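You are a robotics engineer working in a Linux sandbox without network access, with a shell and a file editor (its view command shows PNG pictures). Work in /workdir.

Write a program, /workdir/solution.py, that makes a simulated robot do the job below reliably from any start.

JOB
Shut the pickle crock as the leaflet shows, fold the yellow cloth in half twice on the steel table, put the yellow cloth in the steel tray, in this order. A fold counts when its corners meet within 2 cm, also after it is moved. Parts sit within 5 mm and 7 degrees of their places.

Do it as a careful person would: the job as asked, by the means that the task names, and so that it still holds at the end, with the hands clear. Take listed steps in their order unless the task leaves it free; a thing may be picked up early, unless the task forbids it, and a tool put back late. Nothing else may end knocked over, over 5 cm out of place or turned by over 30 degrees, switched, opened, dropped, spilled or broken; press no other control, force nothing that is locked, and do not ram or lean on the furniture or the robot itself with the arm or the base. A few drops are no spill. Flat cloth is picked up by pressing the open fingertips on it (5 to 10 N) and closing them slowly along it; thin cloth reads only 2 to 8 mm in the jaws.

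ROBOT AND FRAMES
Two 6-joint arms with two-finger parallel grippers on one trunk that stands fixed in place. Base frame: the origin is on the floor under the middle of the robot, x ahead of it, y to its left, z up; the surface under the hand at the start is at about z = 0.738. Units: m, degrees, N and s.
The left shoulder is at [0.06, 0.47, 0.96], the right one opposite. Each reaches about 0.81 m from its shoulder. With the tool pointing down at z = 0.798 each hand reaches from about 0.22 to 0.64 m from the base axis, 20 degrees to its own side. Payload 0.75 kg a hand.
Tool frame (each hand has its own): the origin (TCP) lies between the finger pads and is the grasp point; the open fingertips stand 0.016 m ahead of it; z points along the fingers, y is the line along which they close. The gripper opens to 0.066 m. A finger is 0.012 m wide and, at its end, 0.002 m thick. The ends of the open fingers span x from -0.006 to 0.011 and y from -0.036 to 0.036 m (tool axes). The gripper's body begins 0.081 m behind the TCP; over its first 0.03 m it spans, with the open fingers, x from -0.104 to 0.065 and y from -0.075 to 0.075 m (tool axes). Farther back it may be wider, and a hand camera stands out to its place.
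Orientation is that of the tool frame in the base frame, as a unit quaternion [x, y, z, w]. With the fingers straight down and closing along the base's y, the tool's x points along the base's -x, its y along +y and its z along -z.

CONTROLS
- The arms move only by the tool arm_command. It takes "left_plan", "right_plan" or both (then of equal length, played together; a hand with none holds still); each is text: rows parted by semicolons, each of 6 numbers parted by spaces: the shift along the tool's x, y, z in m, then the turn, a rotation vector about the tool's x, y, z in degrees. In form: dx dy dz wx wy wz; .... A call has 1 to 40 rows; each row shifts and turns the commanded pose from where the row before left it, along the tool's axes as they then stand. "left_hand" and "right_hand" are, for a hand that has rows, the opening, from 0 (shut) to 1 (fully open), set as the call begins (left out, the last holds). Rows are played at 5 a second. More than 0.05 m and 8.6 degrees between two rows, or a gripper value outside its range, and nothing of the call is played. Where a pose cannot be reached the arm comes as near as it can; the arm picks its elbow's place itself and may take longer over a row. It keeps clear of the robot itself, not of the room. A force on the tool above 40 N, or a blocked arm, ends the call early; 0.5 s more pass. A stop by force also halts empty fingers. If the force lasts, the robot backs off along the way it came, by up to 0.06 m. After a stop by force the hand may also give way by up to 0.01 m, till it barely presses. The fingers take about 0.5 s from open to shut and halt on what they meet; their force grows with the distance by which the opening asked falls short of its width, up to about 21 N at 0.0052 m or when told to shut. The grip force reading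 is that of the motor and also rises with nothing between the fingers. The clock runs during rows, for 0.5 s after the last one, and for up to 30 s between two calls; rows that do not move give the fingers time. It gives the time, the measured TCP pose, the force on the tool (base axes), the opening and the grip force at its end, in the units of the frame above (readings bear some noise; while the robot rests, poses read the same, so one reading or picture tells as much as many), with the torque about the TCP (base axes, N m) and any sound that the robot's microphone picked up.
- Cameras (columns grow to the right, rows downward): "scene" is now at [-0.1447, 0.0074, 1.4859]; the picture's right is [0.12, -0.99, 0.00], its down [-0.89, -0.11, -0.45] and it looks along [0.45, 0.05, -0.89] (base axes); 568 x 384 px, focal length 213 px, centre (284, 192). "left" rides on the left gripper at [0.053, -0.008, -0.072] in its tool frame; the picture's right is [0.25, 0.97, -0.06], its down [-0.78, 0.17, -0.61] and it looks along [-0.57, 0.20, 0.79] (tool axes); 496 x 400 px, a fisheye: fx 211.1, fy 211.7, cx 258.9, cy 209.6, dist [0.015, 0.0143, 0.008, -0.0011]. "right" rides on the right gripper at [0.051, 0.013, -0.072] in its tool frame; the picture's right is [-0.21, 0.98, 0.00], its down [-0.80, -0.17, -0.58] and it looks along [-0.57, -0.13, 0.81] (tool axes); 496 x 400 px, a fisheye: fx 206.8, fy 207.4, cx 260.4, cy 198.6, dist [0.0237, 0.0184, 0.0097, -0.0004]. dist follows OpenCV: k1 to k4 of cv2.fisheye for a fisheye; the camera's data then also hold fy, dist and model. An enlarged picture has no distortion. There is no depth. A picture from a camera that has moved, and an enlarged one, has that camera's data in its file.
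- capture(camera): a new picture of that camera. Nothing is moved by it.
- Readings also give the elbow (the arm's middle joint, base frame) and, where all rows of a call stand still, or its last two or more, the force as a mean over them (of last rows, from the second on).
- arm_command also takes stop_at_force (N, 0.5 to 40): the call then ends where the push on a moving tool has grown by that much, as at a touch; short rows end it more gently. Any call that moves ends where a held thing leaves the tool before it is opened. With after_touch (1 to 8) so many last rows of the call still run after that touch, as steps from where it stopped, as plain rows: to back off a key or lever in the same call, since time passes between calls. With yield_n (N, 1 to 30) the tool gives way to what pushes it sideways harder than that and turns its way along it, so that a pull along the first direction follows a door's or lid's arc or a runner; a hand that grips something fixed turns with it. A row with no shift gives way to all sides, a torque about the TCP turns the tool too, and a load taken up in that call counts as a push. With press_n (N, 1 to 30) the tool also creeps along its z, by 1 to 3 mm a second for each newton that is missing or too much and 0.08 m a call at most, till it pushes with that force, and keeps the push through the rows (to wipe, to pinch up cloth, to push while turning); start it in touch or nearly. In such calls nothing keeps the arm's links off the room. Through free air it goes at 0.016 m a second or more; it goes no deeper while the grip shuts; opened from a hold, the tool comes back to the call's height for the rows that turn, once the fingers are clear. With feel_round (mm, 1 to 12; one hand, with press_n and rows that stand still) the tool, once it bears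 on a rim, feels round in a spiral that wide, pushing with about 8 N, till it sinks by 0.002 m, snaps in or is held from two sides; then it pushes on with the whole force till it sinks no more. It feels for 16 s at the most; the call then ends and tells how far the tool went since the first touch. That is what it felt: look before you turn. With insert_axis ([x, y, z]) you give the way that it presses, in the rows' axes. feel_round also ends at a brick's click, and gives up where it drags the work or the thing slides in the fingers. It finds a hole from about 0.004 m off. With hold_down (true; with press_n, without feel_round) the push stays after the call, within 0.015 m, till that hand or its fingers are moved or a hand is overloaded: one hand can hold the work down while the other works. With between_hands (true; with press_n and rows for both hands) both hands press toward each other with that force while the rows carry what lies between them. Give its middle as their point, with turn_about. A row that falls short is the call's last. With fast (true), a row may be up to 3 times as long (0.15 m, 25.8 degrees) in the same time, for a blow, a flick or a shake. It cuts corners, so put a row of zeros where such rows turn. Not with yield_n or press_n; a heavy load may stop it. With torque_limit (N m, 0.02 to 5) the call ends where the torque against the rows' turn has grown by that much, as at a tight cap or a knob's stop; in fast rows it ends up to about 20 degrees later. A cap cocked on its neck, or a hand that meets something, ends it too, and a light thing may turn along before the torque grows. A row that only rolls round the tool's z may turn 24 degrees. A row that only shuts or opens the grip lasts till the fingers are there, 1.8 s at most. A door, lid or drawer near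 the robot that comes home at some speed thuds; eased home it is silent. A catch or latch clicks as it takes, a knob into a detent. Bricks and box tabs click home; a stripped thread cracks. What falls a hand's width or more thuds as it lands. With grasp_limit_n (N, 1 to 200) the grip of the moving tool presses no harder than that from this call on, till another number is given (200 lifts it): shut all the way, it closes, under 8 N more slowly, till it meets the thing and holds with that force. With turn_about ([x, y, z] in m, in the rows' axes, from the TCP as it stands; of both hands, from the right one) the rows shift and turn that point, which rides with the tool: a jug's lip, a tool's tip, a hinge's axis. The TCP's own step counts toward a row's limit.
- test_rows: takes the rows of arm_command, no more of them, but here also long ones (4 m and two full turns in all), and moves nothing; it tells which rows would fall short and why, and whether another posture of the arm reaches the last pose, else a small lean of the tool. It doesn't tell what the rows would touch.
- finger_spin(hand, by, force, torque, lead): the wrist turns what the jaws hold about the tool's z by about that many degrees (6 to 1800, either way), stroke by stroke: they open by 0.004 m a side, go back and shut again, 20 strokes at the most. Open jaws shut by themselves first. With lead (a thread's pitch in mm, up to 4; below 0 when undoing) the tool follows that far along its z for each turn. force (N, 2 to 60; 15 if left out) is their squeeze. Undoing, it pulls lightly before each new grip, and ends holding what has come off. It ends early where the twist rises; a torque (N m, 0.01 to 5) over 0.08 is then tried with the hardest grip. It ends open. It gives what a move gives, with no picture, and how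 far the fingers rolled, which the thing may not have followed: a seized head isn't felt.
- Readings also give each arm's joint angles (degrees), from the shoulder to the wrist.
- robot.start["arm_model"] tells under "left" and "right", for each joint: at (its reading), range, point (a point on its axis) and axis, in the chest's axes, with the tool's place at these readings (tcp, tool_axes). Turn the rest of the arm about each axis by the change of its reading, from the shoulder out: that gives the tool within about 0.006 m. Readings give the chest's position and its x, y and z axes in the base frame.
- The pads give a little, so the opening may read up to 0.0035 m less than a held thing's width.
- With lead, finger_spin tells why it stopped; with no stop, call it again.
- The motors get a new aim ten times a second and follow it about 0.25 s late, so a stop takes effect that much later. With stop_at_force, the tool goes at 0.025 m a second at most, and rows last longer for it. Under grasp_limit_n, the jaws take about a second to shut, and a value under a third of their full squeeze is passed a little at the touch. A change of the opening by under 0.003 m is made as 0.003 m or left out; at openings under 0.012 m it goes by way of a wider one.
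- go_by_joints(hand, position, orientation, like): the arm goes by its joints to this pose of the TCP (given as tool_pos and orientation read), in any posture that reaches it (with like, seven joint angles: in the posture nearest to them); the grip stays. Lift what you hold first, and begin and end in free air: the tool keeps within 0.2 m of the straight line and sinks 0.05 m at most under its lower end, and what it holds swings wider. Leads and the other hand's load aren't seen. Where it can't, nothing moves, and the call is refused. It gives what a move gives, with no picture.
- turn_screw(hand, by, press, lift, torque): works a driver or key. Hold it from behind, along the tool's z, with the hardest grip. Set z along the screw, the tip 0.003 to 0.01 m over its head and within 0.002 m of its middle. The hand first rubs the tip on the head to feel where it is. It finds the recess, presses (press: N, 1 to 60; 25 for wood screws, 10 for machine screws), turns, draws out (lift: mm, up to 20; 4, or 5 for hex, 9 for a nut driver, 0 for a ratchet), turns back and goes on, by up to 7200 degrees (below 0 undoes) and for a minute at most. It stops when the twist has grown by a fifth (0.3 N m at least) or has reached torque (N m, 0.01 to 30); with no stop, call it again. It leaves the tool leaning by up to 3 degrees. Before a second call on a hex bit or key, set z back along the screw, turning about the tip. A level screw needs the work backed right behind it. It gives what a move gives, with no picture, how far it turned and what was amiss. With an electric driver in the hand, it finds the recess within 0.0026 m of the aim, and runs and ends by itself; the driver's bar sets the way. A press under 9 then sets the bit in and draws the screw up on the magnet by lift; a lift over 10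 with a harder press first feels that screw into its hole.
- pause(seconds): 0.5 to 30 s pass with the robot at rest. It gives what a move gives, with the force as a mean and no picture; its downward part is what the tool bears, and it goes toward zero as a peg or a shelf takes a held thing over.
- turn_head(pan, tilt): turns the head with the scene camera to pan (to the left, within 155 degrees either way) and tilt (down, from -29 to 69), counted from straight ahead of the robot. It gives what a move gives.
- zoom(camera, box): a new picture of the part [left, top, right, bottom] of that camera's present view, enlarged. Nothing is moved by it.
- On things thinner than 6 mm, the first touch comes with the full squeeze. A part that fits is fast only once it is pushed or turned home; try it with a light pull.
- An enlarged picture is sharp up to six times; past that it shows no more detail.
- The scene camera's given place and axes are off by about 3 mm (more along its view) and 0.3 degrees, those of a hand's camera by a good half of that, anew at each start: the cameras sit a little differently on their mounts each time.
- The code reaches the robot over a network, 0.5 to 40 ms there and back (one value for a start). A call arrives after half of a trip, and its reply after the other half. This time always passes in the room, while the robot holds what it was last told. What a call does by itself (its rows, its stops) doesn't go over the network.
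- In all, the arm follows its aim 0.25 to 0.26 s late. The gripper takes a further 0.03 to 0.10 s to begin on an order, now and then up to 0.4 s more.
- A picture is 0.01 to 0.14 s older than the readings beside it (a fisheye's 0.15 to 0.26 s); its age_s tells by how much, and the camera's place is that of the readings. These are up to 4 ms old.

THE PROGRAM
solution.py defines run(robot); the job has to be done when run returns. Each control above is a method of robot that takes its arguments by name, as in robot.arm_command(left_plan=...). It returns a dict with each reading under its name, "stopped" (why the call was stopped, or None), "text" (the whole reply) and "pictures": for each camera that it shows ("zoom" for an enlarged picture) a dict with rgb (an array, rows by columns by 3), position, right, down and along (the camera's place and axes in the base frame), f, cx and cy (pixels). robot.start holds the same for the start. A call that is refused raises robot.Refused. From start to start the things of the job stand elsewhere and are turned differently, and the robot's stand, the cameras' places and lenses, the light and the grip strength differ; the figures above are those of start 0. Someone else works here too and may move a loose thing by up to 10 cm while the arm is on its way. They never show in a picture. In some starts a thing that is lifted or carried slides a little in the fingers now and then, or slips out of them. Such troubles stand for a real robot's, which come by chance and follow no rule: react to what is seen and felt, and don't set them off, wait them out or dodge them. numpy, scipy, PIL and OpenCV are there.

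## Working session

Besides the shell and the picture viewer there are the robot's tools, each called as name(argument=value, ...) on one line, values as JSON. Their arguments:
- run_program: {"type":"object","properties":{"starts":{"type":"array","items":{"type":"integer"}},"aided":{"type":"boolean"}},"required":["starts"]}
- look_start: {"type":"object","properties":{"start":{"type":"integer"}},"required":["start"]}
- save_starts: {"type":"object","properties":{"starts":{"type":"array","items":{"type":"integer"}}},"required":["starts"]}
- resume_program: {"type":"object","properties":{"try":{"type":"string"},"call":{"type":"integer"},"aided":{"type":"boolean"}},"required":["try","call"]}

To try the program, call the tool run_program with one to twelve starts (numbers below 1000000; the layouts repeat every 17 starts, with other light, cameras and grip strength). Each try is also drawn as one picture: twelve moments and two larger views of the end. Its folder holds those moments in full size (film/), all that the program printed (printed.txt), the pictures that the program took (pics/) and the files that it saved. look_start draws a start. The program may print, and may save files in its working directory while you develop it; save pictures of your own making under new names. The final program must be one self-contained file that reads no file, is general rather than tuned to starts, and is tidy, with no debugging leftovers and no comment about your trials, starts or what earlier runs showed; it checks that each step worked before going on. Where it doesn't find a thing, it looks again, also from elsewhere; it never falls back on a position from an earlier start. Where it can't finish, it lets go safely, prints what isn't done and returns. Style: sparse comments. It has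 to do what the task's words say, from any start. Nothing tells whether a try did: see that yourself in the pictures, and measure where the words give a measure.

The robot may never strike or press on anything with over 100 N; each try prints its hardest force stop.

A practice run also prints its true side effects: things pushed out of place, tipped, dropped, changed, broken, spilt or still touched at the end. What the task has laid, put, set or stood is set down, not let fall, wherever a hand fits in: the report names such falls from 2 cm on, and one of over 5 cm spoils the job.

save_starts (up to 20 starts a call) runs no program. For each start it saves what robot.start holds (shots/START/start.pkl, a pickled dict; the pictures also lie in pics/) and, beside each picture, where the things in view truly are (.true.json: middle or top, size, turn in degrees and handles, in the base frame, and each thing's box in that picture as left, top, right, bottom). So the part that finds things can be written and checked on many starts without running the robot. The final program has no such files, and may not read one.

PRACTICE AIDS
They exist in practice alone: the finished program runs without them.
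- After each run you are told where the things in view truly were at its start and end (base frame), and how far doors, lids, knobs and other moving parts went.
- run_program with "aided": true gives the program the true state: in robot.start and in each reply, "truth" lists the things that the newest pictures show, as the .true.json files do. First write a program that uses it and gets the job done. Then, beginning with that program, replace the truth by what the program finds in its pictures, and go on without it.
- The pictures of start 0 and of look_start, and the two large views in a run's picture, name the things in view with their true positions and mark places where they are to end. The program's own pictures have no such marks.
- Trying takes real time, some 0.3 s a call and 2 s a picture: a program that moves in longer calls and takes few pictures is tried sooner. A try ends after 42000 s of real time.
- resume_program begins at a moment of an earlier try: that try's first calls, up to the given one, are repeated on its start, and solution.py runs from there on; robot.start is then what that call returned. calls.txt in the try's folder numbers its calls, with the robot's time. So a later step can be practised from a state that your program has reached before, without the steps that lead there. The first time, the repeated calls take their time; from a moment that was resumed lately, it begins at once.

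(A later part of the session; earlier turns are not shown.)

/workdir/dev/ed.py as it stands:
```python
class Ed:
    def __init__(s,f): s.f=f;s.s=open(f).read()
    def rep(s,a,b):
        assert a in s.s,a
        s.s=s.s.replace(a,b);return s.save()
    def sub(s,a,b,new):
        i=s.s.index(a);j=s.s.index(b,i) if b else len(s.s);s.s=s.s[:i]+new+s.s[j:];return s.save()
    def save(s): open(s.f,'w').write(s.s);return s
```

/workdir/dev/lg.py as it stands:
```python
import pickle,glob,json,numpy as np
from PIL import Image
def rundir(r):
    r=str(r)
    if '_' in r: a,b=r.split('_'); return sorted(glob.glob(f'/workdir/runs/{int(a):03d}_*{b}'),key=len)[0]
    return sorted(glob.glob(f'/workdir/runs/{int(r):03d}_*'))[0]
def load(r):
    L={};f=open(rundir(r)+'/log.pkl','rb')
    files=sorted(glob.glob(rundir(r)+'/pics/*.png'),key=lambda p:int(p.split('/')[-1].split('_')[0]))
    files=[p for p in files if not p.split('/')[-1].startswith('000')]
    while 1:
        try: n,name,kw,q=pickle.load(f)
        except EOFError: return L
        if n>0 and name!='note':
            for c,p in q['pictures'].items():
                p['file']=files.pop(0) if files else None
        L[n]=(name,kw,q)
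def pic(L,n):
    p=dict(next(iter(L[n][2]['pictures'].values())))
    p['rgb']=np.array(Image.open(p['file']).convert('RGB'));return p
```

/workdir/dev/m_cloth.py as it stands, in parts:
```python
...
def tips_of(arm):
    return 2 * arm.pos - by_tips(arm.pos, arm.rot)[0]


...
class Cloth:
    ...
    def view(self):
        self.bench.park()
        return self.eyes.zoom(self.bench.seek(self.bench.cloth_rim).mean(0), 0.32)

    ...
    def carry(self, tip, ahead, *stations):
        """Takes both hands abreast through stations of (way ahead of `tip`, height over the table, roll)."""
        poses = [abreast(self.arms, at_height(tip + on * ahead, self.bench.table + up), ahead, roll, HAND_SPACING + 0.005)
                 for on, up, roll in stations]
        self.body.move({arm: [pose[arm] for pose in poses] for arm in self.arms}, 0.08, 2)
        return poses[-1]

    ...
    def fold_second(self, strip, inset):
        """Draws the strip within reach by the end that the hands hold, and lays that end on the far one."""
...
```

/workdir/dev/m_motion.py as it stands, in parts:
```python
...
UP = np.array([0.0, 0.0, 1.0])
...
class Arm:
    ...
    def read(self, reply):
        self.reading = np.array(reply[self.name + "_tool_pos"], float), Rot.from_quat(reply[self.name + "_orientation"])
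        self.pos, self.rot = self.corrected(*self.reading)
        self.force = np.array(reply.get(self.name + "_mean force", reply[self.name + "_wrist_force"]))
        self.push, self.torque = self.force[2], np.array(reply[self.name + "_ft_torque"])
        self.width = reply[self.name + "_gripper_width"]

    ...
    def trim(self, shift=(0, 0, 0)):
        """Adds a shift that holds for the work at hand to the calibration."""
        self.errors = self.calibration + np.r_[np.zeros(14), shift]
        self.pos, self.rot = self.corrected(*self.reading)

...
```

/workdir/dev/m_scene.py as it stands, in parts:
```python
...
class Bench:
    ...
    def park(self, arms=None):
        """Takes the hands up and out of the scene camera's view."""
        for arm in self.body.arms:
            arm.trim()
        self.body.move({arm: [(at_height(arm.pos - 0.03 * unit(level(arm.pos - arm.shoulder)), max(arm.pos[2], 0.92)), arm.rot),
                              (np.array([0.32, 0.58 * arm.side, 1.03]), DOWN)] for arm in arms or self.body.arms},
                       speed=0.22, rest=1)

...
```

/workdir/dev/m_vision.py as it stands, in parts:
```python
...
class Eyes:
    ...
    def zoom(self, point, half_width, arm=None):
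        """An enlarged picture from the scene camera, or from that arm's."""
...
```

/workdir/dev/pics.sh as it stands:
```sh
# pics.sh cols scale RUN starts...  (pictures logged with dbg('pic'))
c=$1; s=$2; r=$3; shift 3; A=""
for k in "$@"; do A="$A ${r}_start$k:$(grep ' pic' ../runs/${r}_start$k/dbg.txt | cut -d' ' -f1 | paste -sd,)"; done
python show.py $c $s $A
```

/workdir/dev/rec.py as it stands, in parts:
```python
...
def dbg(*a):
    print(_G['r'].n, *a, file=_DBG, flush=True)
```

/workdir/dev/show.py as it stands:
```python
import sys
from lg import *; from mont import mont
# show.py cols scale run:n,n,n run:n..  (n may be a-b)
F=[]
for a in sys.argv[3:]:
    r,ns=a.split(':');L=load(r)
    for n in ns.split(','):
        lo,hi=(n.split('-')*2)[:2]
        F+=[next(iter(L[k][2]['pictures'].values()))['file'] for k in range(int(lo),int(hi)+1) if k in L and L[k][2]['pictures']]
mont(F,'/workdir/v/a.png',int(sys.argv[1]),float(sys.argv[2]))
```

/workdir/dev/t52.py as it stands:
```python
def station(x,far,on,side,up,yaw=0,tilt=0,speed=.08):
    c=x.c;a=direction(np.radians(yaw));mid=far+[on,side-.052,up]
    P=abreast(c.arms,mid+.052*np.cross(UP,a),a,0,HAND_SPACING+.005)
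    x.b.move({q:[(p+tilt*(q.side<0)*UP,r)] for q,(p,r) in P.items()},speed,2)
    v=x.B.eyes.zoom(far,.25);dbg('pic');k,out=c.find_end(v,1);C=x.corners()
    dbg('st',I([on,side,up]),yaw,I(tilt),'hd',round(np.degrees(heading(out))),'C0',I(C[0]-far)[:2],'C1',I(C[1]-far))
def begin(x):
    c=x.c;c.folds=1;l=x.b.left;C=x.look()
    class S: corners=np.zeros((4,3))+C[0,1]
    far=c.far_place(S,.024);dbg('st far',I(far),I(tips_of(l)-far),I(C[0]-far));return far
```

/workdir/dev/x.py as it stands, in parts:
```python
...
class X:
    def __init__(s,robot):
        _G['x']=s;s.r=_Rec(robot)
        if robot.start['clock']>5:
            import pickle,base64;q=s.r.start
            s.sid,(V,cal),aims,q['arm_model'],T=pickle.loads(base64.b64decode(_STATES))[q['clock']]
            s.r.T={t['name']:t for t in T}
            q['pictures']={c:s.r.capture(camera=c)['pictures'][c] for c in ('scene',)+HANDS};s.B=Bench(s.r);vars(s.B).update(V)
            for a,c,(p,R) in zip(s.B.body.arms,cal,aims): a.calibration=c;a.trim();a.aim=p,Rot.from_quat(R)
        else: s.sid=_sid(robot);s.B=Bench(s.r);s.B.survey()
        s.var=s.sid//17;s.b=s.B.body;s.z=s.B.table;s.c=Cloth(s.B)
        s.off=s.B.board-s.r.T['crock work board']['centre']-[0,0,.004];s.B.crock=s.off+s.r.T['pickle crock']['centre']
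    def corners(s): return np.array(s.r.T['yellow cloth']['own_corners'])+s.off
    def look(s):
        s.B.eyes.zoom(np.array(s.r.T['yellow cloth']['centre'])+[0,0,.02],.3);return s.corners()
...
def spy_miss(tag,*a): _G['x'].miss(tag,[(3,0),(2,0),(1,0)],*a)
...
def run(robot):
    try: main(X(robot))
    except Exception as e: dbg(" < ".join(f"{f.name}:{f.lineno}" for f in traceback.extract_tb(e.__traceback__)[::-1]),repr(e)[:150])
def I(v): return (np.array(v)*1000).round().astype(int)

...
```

View /workdir/v/a.png

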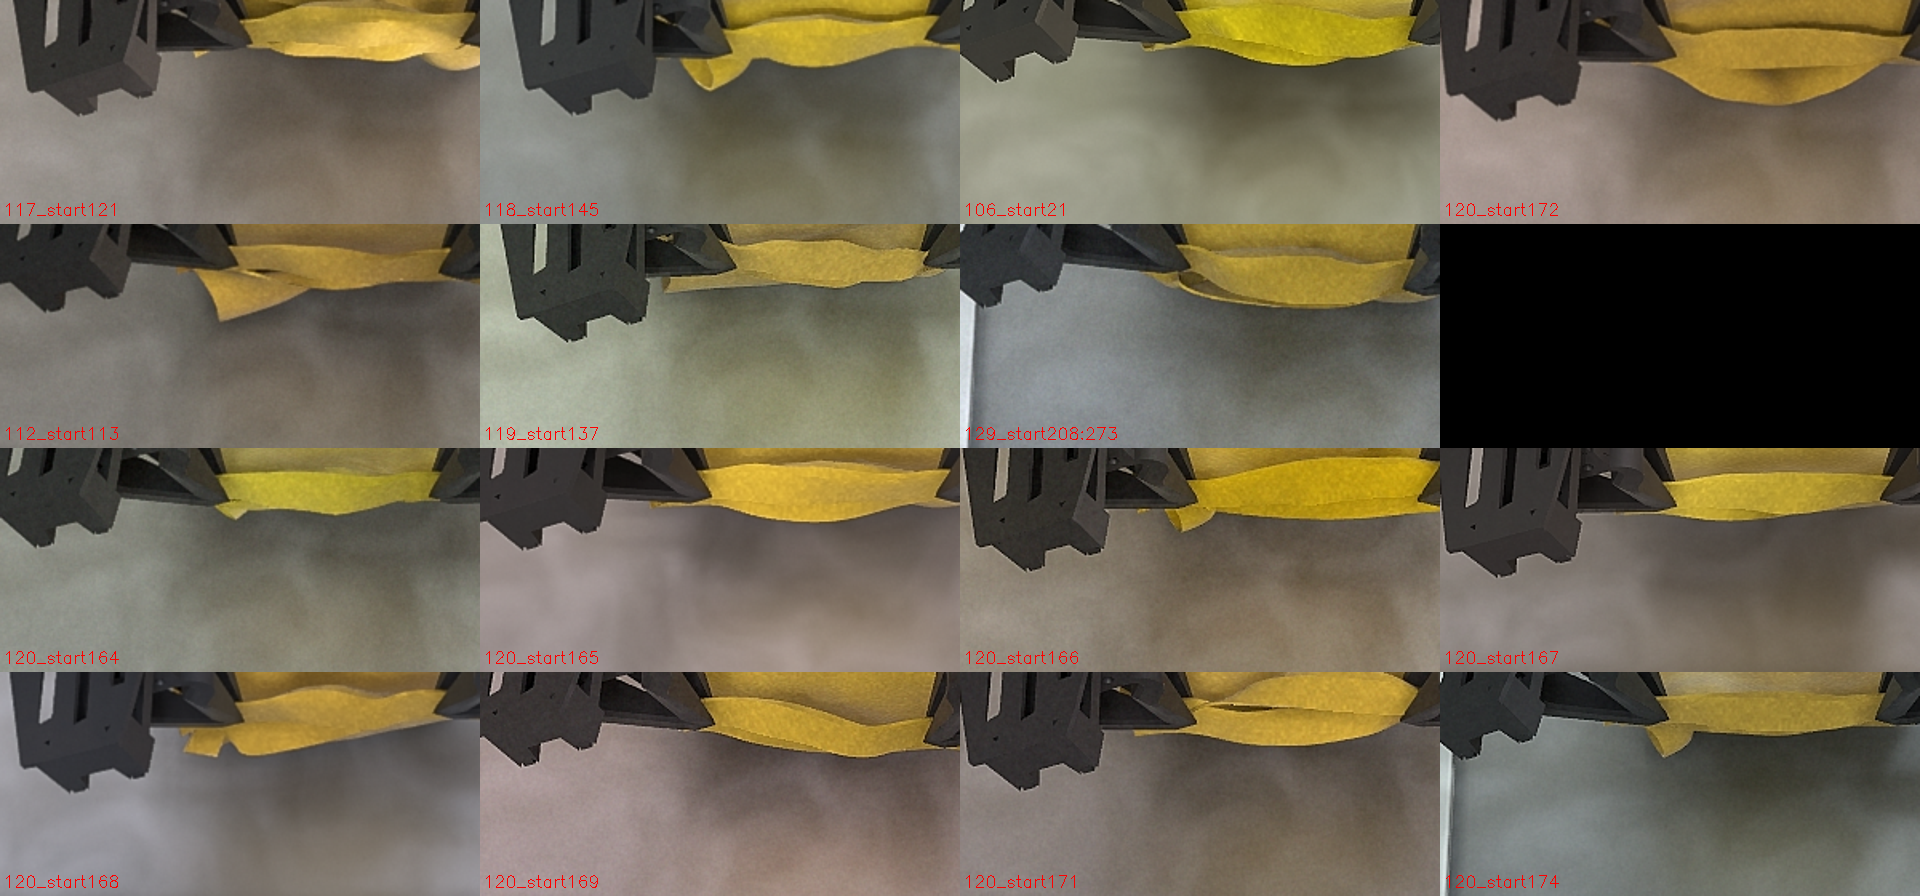

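```bash
cd /workdir/dev; cat >> t52.py <<'E'
def side_pics(x):
    l=x.b.left;x.B.eyes.zoom(tips_of(l)-.02*UP+[.02,0,0],.06,l);dbg('pic')
E
cat > t53.py <<'E'
def main(x):
    far=begin(x);side_pics(x);r=x.b.right;x.B.eyes.zoom(tips_of(r)-.02*UP+[.02,0,0],.06,r);dbg('pic')
    for s in ((-.16,0,.07),(-.26,0,.12),(-.255,0,.19)): station(x,far,*s);side_pics(x)
E
./mk t52.py t53.py
```

```text
(no output)
```

resume_program(try="106_start21", call=117, aided=true)

```text
start 21: the program ran to its end; ended at 180 s after 15 calls; force stops 0; side effects: drying cloth is still touched; picture: runs/136_start21/film.png
truly, at the start (base frame, m): wooden disc middle [0.449, 0.383, 0.765], turned -85.0 degrees; stone ring middle [0.465, 0.249, 0.753], turned 122.0 degrees; stone ring middle [0.652, 0.248, 0.751], turned 105.0 degrees; crock lid middle [0.379, 0.274, 0.765], turned -85.0 degrees; yellow cloth middle [0.555, -0.011, 0.737], its own corners [[0.394, 0.175, 0.737], [0.422, -0.221, 0.741], [0.719, -0.196, 0.737], [0.687, 0.2, 0.737]], 100% lying open; steel table top [0.664, 0.012, 0.736], turned -85.0 degrees; cloth tray top [0.581, -0.352, 0.74], turned -100.0 degrees; crock work board middle [0.478, 0.33, 0.74], turned -85.0 degrees; pickle crock middle [0.576, 0.382, 0.794], turned -85.0 degrees; steel tray middle [0.581, -0.352, 0.747], turned -100.0 degrees
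truly, at the end (base frame, m): wooden disc middle [0.449, 0.383, 0.765], turned -85.0 degrees; stone ring middle [0.465, 0.249, 0.753], turned 122.0 degrees; stone ring middle [0.652, 0.248, 0.751], turned 105.0 degrees; crock lid middle [0.379, 0.274, 0.765], turned -85.0 degrees; yellow cloth middle [0.35, 0.073, 0.806], its own corners [[0.493, 0.169, 0.738], [0.261, 0.117, 0.923], [0.261, 0.111, 0.921], [0.495, 0.168, 0.737]], 32% lying open; steel table top [0.664, 0.012, 0.736], turned -85.0 degrees; cloth tray top [0.581, -0.352, 0.74], turned -100.0 degrees; crock work board middle [0.478, 0.33, 0.74], turned -85.0 degrees; pickle crock middle [0.576, 0.382, 0.794], turned -85.0 degrees
```

```bash
cd /workdir/dev; grep -v pic ../runs/136_*/dbg.txt; sh pics.sh 4 0.7 136 21
```

```text
4 st far [523 108 741] [-129    9   45] [208  24   2]
8 st [-160    0   70] 0 0 hd 3 C0 [168  38] C1 [-167   10   66]
11 st [-260    0  120] 0 0 hd 7 C0 [32 55] C1 [-263   11  120]
14 st [-255    0  190] 0 0 hd 10 C0 [-32  64] C1 [-264   12  187]
```

View /workdir/v/a.png

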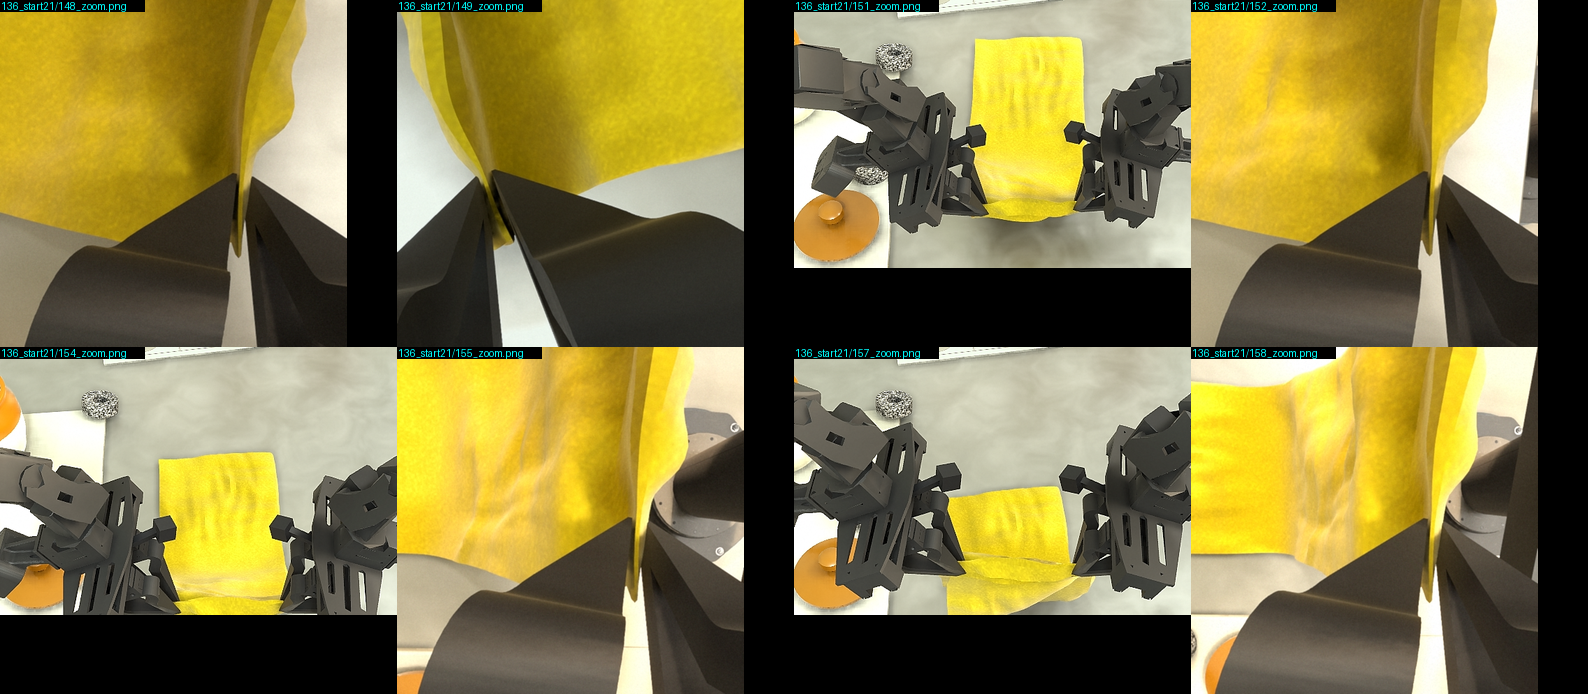

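```bash
cd /workdir/dev; cat > t53.py <<'E'
def main(x):
    far=begin(x)
    for s in ((-.15,0,.065,-10,.008),(-.2,0,.085,-10,.008),(-.25,0,.12,-10,.012),(-.25,0,.155,-8,.016),(-.25,0,.19,-5,.02),(-.25,0,.19,0,0)): station(x,far,*s)
E
./mk t52.py t53.py
```

```text
(no output)
```

resume_program(try="106_start21", call=117, aided=true)

```text
start 21: the program ran to its end; ended at 183 s after 16 calls; force stops 0; side effects: drying cloth is still touched; picture: runs/137_start21/film.png
truly, at the start (base frame, m): wooden disc middle [0.449, 0.383, 0.765], turned -85.0 degrees; stone ring middle [0.465, 0.249, 0.753], turned 122.0 degrees; stone ring middle [0.652, 0.248, 0.751], turned 105.0 degrees; crock lid middle [0.379, 0.274, 0.765], turned -85.0 degrees; yellow cloth middle [0.555, -0.011, 0.737], its own corners [[0.394, 0.175, 0.737], [0.422, -0.221, 0.741], [0.719, -0.196, 0.737], [0.687, 0.2, 0.737]], 100% lying open; steel table top [0.664, 0.012, 0.736], turned -85.0 degrees; cloth tray top [0.581, -0.352, 0.74], turned -100.0 degrees; crock work board middle [0.478, 0.33, 0.74], turned -85.0 degrees; pickle crock middle [0.576, 0.382, 0.794], turned -85.0 degrees; steel tray middle [0.581, -0.352, 0.747], turned -100.0 degrees
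truly, at the end (base frame, m): wooden disc middle [0.449, 0.383, 0.765], turned -85.0 degrees; stone ring middle [0.465, 0.249, 0.753], turned 122.0 degrees; stone ring middle [0.652, 0.248, 0.751], turned 105.0 degrees; crock lid middle [0.379, 0.274, 0.765], turned -85.0 degrees; yellow cloth middle [0.354, 0.057, 0.81], its own corners [[0.491, 0.145, 0.738], [0.272, 0.115, 0.925], [0.273, 0.109, 0.924], [0.493, 0.144, 0.737]], 30% lying open; steel table top [0.664, 0.012, 0.736], turned -85.0 degrees; cloth tray top [0.581, -0.352, 0.74], turned -100.0 degrees; crock work board middle [0.478, 0.33, 0.74], turned -85.0 degrees; pickle crock middle [0.576, 0.382, 0.794], turned -85.0 degrees
```

```bash
cd /workdir/dev; grep -v pic ../runs/137_*/dbg.txt; cat > t54.py <<'E'
def main(x):
    c=x.c;c.folds=1;C=x.look();carry=c.carry
    class S: corners=np.zeros((4,3))+C[0,1]
    def stepwise(tip,ahead,*st):
        for s in st:
            r=carry(tip,ahead,s);x.B.eyes.zoom(np.array([.42,.1,.78]),.2);dbg('pic');C=x.corners();dbg('st',s,I(C[0])[:2],I(C[1]-C[0]),I(C[2]-C[1]))
        return r
    c.carry=stepwise;c.smooth_end=lambda:0
    c.fold_second(S,.024);c.view();x.B.eyes.zoom(np.array([.42,.1,.74]),.2);dbg('pic');spy_miss('FOLD2')
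E
./mk t54.py
```

```text
4 st far [523 108 741] [-129    9   45] [208  24   2]
6 st [-150    0   65] -10 8 hd 4 C0 [180  29] C1 [-149   12   58]
8 st [-200    0   85] -10 8 hd 3 C0 [122  20] C1 [-193    9   82]
10 st [-250    0  120] -10 12 hd 4 C0 [43 25] C1 [-241   10  121]
12 st [-250    0  155] -8 16 hd 6 C0 [ 6 31] C1 [-250   11  151]
14 st [-250    0  190] -5 20 hd 10 C0 [-35  40] C1 [-252   11  187]
16 st [-250    0  190] 0 0 hd 10 C0 [-34  40] C1 [-253   10  189]
```

resume_program(try="106_start21", call=117, aided=true)

```text
start 21: the program ran to its end; ended at 202 s after 42 calls; force stops 0; side effects: none; picture: runs/138_start21/film.png
truly, at the start (base frame, m): wooden disc middle [0.449, 0.383, 0.765], turned -85.0 degrees; stone ring middle [0.465, 0.249, 0.753], turned 122.0 degrees; stone ring middle [0.652, 0.248, 0.751], turned 105.0 degrees; crock lid middle [0.379, 0.274, 0.765], turned -85.0 degrees; yellow cloth middle [0.555, -0.011, 0.737], its own corners [[0.394, 0.175, 0.737], [0.422, -0.221, 0.741], [0.719, -0.196, 0.737], [0.687, 0.2, 0.737]], 100% lying open; steel table top [0.664, 0.012, 0.736], turned -85.0 degrees; cloth tray top [0.581, -0.352, 0.74], turned -100.0 degrees; crock work board middle [0.478, 0.33, 0.74], turned -85.0 degrees; pickle crock middle [0.576, 0.382, 0.794], turned -85.0 degrees; steel tray middle [0.581, -0.352, 0.747], turned -100.0 degrees
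truly, at the end (base frame, m): wooden disc middle [0.449, 0.383, 0.765], turned -85.0 degrees; stone ring middle [0.465, 0.249, 0.753], turned 122.0 degrees; stone ring middle [0.652, 0.248, 0.751], turned 105.0 degrees; crock lid middle [0.379, 0.274, 0.765], turned -85.0 degrees; yellow cloth middle [0.417, 0.09, 0.743], its own corners [[0.487, 0.171, 0.739], [0.44, 0.165, 0.747], [0.444, 0.162, 0.744], [0.489, 0.17, 0.737]], 25% lying open; steel table top [0.664, 0.012, 0.736], turned -85.0 degrees; cloth tray top [0.581, -0.352, 0.74], turned -100.0 degrees; pickle crock middle [0.576, 0.382, 0.794], turned -85.0 degrees; crock work board middle [0.478, 0.33, 0.74], turned -85.0 degrees; steel tray middle [0.581, -0.352, 0.747], turned -100.0 degrees
```

```bash
cd /workdir/dev; grep -v "pic\|lead" ../runs/138_*/dbg.txt; sh pics.sh 4 0.65 138 21
```

```text
4 line [129  -9] [523 108 741]
6 st (-0.26, 0.12, 0) [552 165] [-293  -46  117] [ 1 -6 -1]
8 st (-0.255, 0.19, 0) [482 173] [-225  -55  182] [ 0 -6 -1]
10 corners [ 8 -7]
12 st (-0.135, 0.155, 0) [482 173] [-178  -36  161] [ 1 -6 -1]
14 st (-0.095, 0.123, 0) [482 173] [-144  -30  123] [ 1 -6 -1]
15 seen [-2 12]
17 st (-0.067, 0.1, 0.08) [482 173] [-113  -17  105] [ 1 -6 -1]
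19 st (-0.011, 0.052, 0.27) [482 173] [-64  -9  51] [ 1 -6 -1]
21 st (0, 0.036, 0.27) [482 173] [-51  -9  37] [ 2 -6 -2]
22 seen [0 0]
24 st (0, 0.033, 0.27) [482 173] [-48  -7  31] [ 2 -6 -1]
26 st (0, 0.033, 0.27) [482 173] [-48  -7  31] [ 2 -6 -1]
28 st (0, 0.018, 0.27) [483 174] [-49  -9  17] [ 2 -6 -1]
30 over 7 T [-44 -12  19] [ 2 -2  1] [-49  -9  18] [-50  -3  19]
38 swept 8 T [-16  -7  61] [ 2 -1  1] [-44  -3   8] [-47   0  11]
42 FOLD2 [ 2 -1] [-43  -9] [-47  -6] [ 3 11  8  1] 0.25 max 49 50
```

View /workdir/v/a.png

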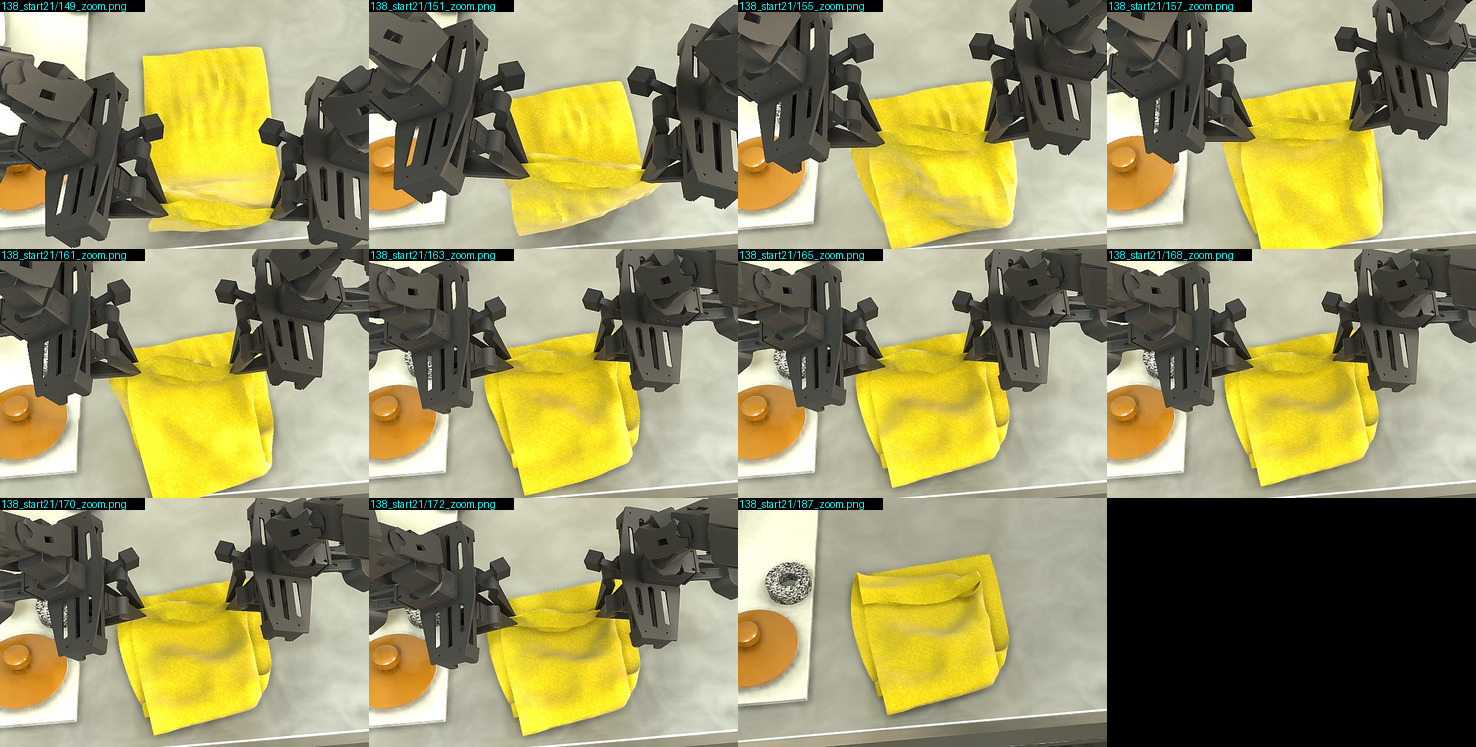

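```bash
cd /workdir/dev; python - <<'E'
import glob,re,numpy as np
vec=lambda s:[np.array(v.split(),float) for v in re.findall(r'\[(.*?)\]',s)]
for r in ('118','119','120','126','127','128'):
  for d in sorted(glob.glob(f'/workdir/runs/{r}_start*')):
    t=open(d+'/dbg.txt').read();o=re.findall(r'over (-?\d+) T(.*)',t);s=re.findall(r'swept -?\d+ T(.*)',t);f=re.findall(r'FOLD2(.*)',t)
    if not(o and s and f): continue
    O,S,F=vec(o[-1][1]),vec(s[-1]),vec(f[0])
    print(d[14:].replace('start',''),'h%s T%.0f sw %.0f,%.0f z%.0f end %.0f,%.0f;'%(o[-1][0],O[0][0],S[3][0],S[2][0],S[2][2],F[2][0],F[1][0]),end=' ')
E
```

```text
118_135 h0 T-51 sw 1,-19 z16 end 8,-5; 118_136 h0 T-38 sw 10,-9 z14 end 18,9; 118_139 h0 T-33 sw 20,3 z14 end 24,18; 118_140 h3 T-33 sw 21,-2 z15 end 23,15; 118_141 h3 T-52 sw 17,6 z11 end 25,19; 118_143 h3 T-35 sw 14,-5 z21 end 21,12; 118_144 h6 T-36 sw 12,-2 z20 end 18,12; 118_145 h9 T-40 sw 32,15 z10 end 43,20; 118_146 h0 T-42 sw 10,-4 z24 end 14,8; 118_147 h2 T-41 sw 17,-6 z17 end 22,11; 118_148 h3 T-27 sw 27,16 z17 end 27,23; 119_137 h6 T-48 sw -7,-32 z25 end -3,-13; 119_138 h2 T-60 sw -3,-39 z21 end -1,-12; 119_149 h2 T-55 sw -15,-33 z15 end -7,-25; 119_150 h1 T-50 sw -49,-53 z11 end 4,-5; 119_151 h3 T-56 sw -12,-27 z22 end -7,-14; 119_152 h4 T-58 sw -12,-26 z6 end -1,-14; 119_156 h2 T-51 sw -41,-53 z10 end 3,-4; 119_157 h1 T-54 sw -5,-13 z15 end -4,-8; 119_158 h1 T-53 sw -12,-16 z17 end -3,-6; 119_159 h4 T-53 sw -3,-11 z23 end 5,-2; 119_160 h2 T-52 sw -5,-18 z21 end -3,-11; 119_162 h4 T-57 sw -6,-16 z20 end 4,1; 120_163 h3 T-47 sw 18,1 z17 end 23,15; 120_164 h1 T-45 sw 4,-9 z11 end 9,3; 120_165 h0 T-49 sw -1,-14 z23 end 4,-1; 120_166 h2 T-46 sw 0,-10 z11 end 9,2; 120_167 h3 T-47 sw 4,-13 z22 end 8,-1; 120_168 h1 T-49 sw -8,-39 z26 end 1,-13;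 120_169 h1 T-49 sw 4,-17 z22 end 7,0; 120_170 h3 T-43 sw 10,-7 z19 end 18,12; 120_171 h3 T-48 sw -7,-19 z27 end -5,-7; 120_172 h11 T-43 sw 4,-21 z22 end 20,-1; 120_173 h2 T-53 sw -8,-22 z21 end 0,-2; 120_174 h3 T-47 sw 6,-11 z17 end 12,7; 126_172 h12 T-57 sw -12,-38 z22 end -5,-16; 127_172 h17 T-55 sw -10,-39 z24 end -2,-14; 128_172 h11 T-52 sw -7,-34 z23 end 0,-15; 
```

```bash
cd /workdir/dev; cat > t55.py <<'E'
def main(x): x.B.park()
E
./mk t55.py; cat > stu.py <<'E'
# stu.py RUN start : state for resuming an UNAIDED try, from a survey-only aided run (t55) on the same start
import sys,subprocess,pickle,base64
from lg import *
L=load(f'{sys.argv[1]}_start{sys.argv[2]}');subprocess.run(['python','st.py',sys.argv[1],f'{sys.argv[2]}:{max(L)}'])
exec(open('states.py').read());S=pickle.loads(base64.b64decode(_STATES));v=list(next(iter(S.values())));v[2]=[None,None]
open('states.py','w').write('_STATES=%r\n'%base64.b64encode(pickle.dumps({'any':v})))
E
python - <<'E'
from ed import Ed
e=Ed('x.py')
e.rep("T=pickle.loads(base64.b64decode(_STATES))[q['clock']]","T=(lambda S:S.get('any') or S[q['clock']])(pickle.loads(base64.b64decode(_STATES)))")
e.rep("for a,c,(p,R) in zip(s.B.body.arms,cal,aims): a.calibration=c;a.trim();a.aim=p,Rot.from_quat(R)","for a,c,p in zip(s.B.body.arms,cal,aims): a.calibration=c;a.trim();a.aim=(p[0],Rot.from_quat(p[1])) if p else a.reading")
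E
```

```text
(no output)
```

run_program(starts=[208], aided=true)

```text
start 208: the program ran to its end; ended at 23 s after 23 calls; force stops 0; side effects: none; picture: runs/139_start208/film.png
truly, at the start (base frame, m): wooden disc middle [0.449, 0.383, 0.765], turned -85.0 degrees; stone ring middle [0.465, 0.249, 0.753], turned 122.0 degrees; stone ring middle [0.652, 0.248, 0.751], turned 105.0 degrees; crock lid middle [0.379, 0.274, 0.765], turned -85.0 degrees; yellow cloth middle [0.555, -0.011, 0.737], its own corners [[0.394, 0.175, 0.737], [0.422, -0.221, 0.741], [0.719, -0.196, 0.737], [0.687, 0.2, 0.737]], 100% lying open; steel table top [0.664, 0.012, 0.736], turned -85.0 degrees; cloth tray top [0.581, -0.352, 0.74], turned -100.0 degrees; crock work board middle [0.478, 0.33, 0.74], turned -85.0 degrees; pickle crock middle [0.576, 0.382, 0.794], turned -85.0 degrees
truly, at the end (base frame, m): wooden disc middle [0.449, 0.383, 0.765], turned -85.0 degrees; stone ring middle [0.465, 0.249, 0.753], turned 122.0 degrees; stone ring middle [0.652, 0.248, 0.751], turned 105.0 degrees; crock lid middle [0.379, 0.274, 0.765], turned -85.0 degrees; yellow cloth middle [0.555, -0.011, 0.737], its own corners [[0.394, 0.175, 0.737], [0.422, -0.221, 0.741], [0.719, -0.196, 0.737], [0.687, 0.2, 0.737]], 100% lying open; steel table top [0.664, 0.012, 0.736], turned -85.0 degrees; cloth tray top [0.581, -0.352, 0.74], turned -100.0 degrees; pickle crock middle [0.576, 0.382, 0.794], turned -85.0 degrees; crock work board middle [0.478, 0.33, 0.74], turned -85.0 degrees; steel tray middle [0.581, -0.352, 0.747], turned -100.0 degrees
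```

```bash
cd /workdir/dev; python stu.py 139 208; sed -i 's/;c.smooth_end=lambda:0//' t54.py; ./mk t54.py
```

```text
(no output)
```

resume_program(try="129_start208", call=232, aided=true)

```text
start 208: the program ran to its end; ended at 469 s after 75 calls; force stops 0; side effects: none; picture: runs/140_start208/film.png
truly, at the start (base frame, m): wooden disc middle [0.449, 0.383, 0.765], turned -85.0 degrees; stone ring middle [0.465, 0.249, 0.753], turned 122.0 degrees; stone ring middle [0.652, 0.248, 0.751], turned 105.0 degrees; crock lid middle [0.379, 0.274, 0.765], turned -85.0 degrees; yellow cloth middle [0.555, -0.011, 0.737], its own corners [[0.394, 0.175, 0.737], [0.422, -0.221, 0.741], [0.719, -0.196, 0.737], [0.687, 0.2, 0.737]], 100% lying open; steel table top [0.664, 0.012, 0.736], turned -85.0 degrees; cloth tray top [0.581, -0.352, 0.74], turned -100.0 degrees; crock work board middle [0.478, 0.33, 0.74], turned -85.0 degrees; pickle crock middle [0.576, 0.382, 0.794], turned -85.0 degrees
truly, at the end (base frame, m): crock lid middle [0.577, 0.381, 0.857], turned -63.0 degrees; yellow cloth middle [0.435, 0.111, 0.743], its own corners [[0.485, 0.19, 0.739], [0.525, 0.212, 0.737], [0.517, 0.204, 0.743], [0.489, 0.188, 0.737]], 29% lying open; steel table top [0.664, 0.012, 0.736], turned -85.0 degrees; cloth tray top [0.581, -0.352, 0.74], turned -100.0 degrees; pickle crock middle [0.577, 0.382, 0.794], turned -85.0 degrees; crock work board middle [0.478, 0.33, 0.74], turned -85.0 degrees; steel tray middle [0.581, -0.352, 0.747], turned -100.0 degrees
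```

```bash
cd /workdir/dev; grep -v "pic\|lead" ../runs/140_*/dbg.txt; sh pics.sh 4 0.65 140 208
```

```text
4 line [126 -12] [526 117 734]
6 st (-0.26, 0.12, 0) [546 191] [-274  -74  141] [  1   5 -10]
8 st (-0.255, 0.19, 0) [476 206] [-206  -88  207] [  2   6 -10]
10 corners [ 10 -26]
12 st (-0.135, 0.155, 0) [475 206] [-161  -81  181] [  1   5 -10]
14 st (-0.095, 0.123, 0) [475 206] [-125  -70  146] [  0   5 -10]
15 seen [-10  28]
16 seen [-2 -1]
18 st (-0.067, 0.1, 0.08) [476 206] [-108  -41  127] [  1   6 -10]
20 st (-0.011, 0.052, 0.27) [476 206] [-59 -29  75] [ 3  5 -9]
22 st (0, 0.036, 0.27) [476 206] [-48 -26  59] [  3   6 -10]
23 seen [2 1]
25 st (0, 0.033, 0.27) [476 206] [-46 -26  50] [ 3  6 -9]
27 st (0, 0.033, 0.27) [476 206] [-46 -26  50] [ 3  6 -9]
29 st (0, 0.018, 0.27) [476 206] [-46 -25  34] [  2   6 -10]
31 over 12 T [-42 -16  21] [ 4 -3  1] [-47  -9  27] [-50 -15  37]
39 swept 12 T [-18 -10  62] [ 3 -3  1] [-26 -10  42] [-33  -2  53]
56 iron [ 4 -2] [28 11] [40 19] [3 1 6 1] 0.29 max 44 44 1
75 FOLD2 [ 4 -2] [32 14] [40 22] [3 1 7 1] 0.29 max 46 46
```

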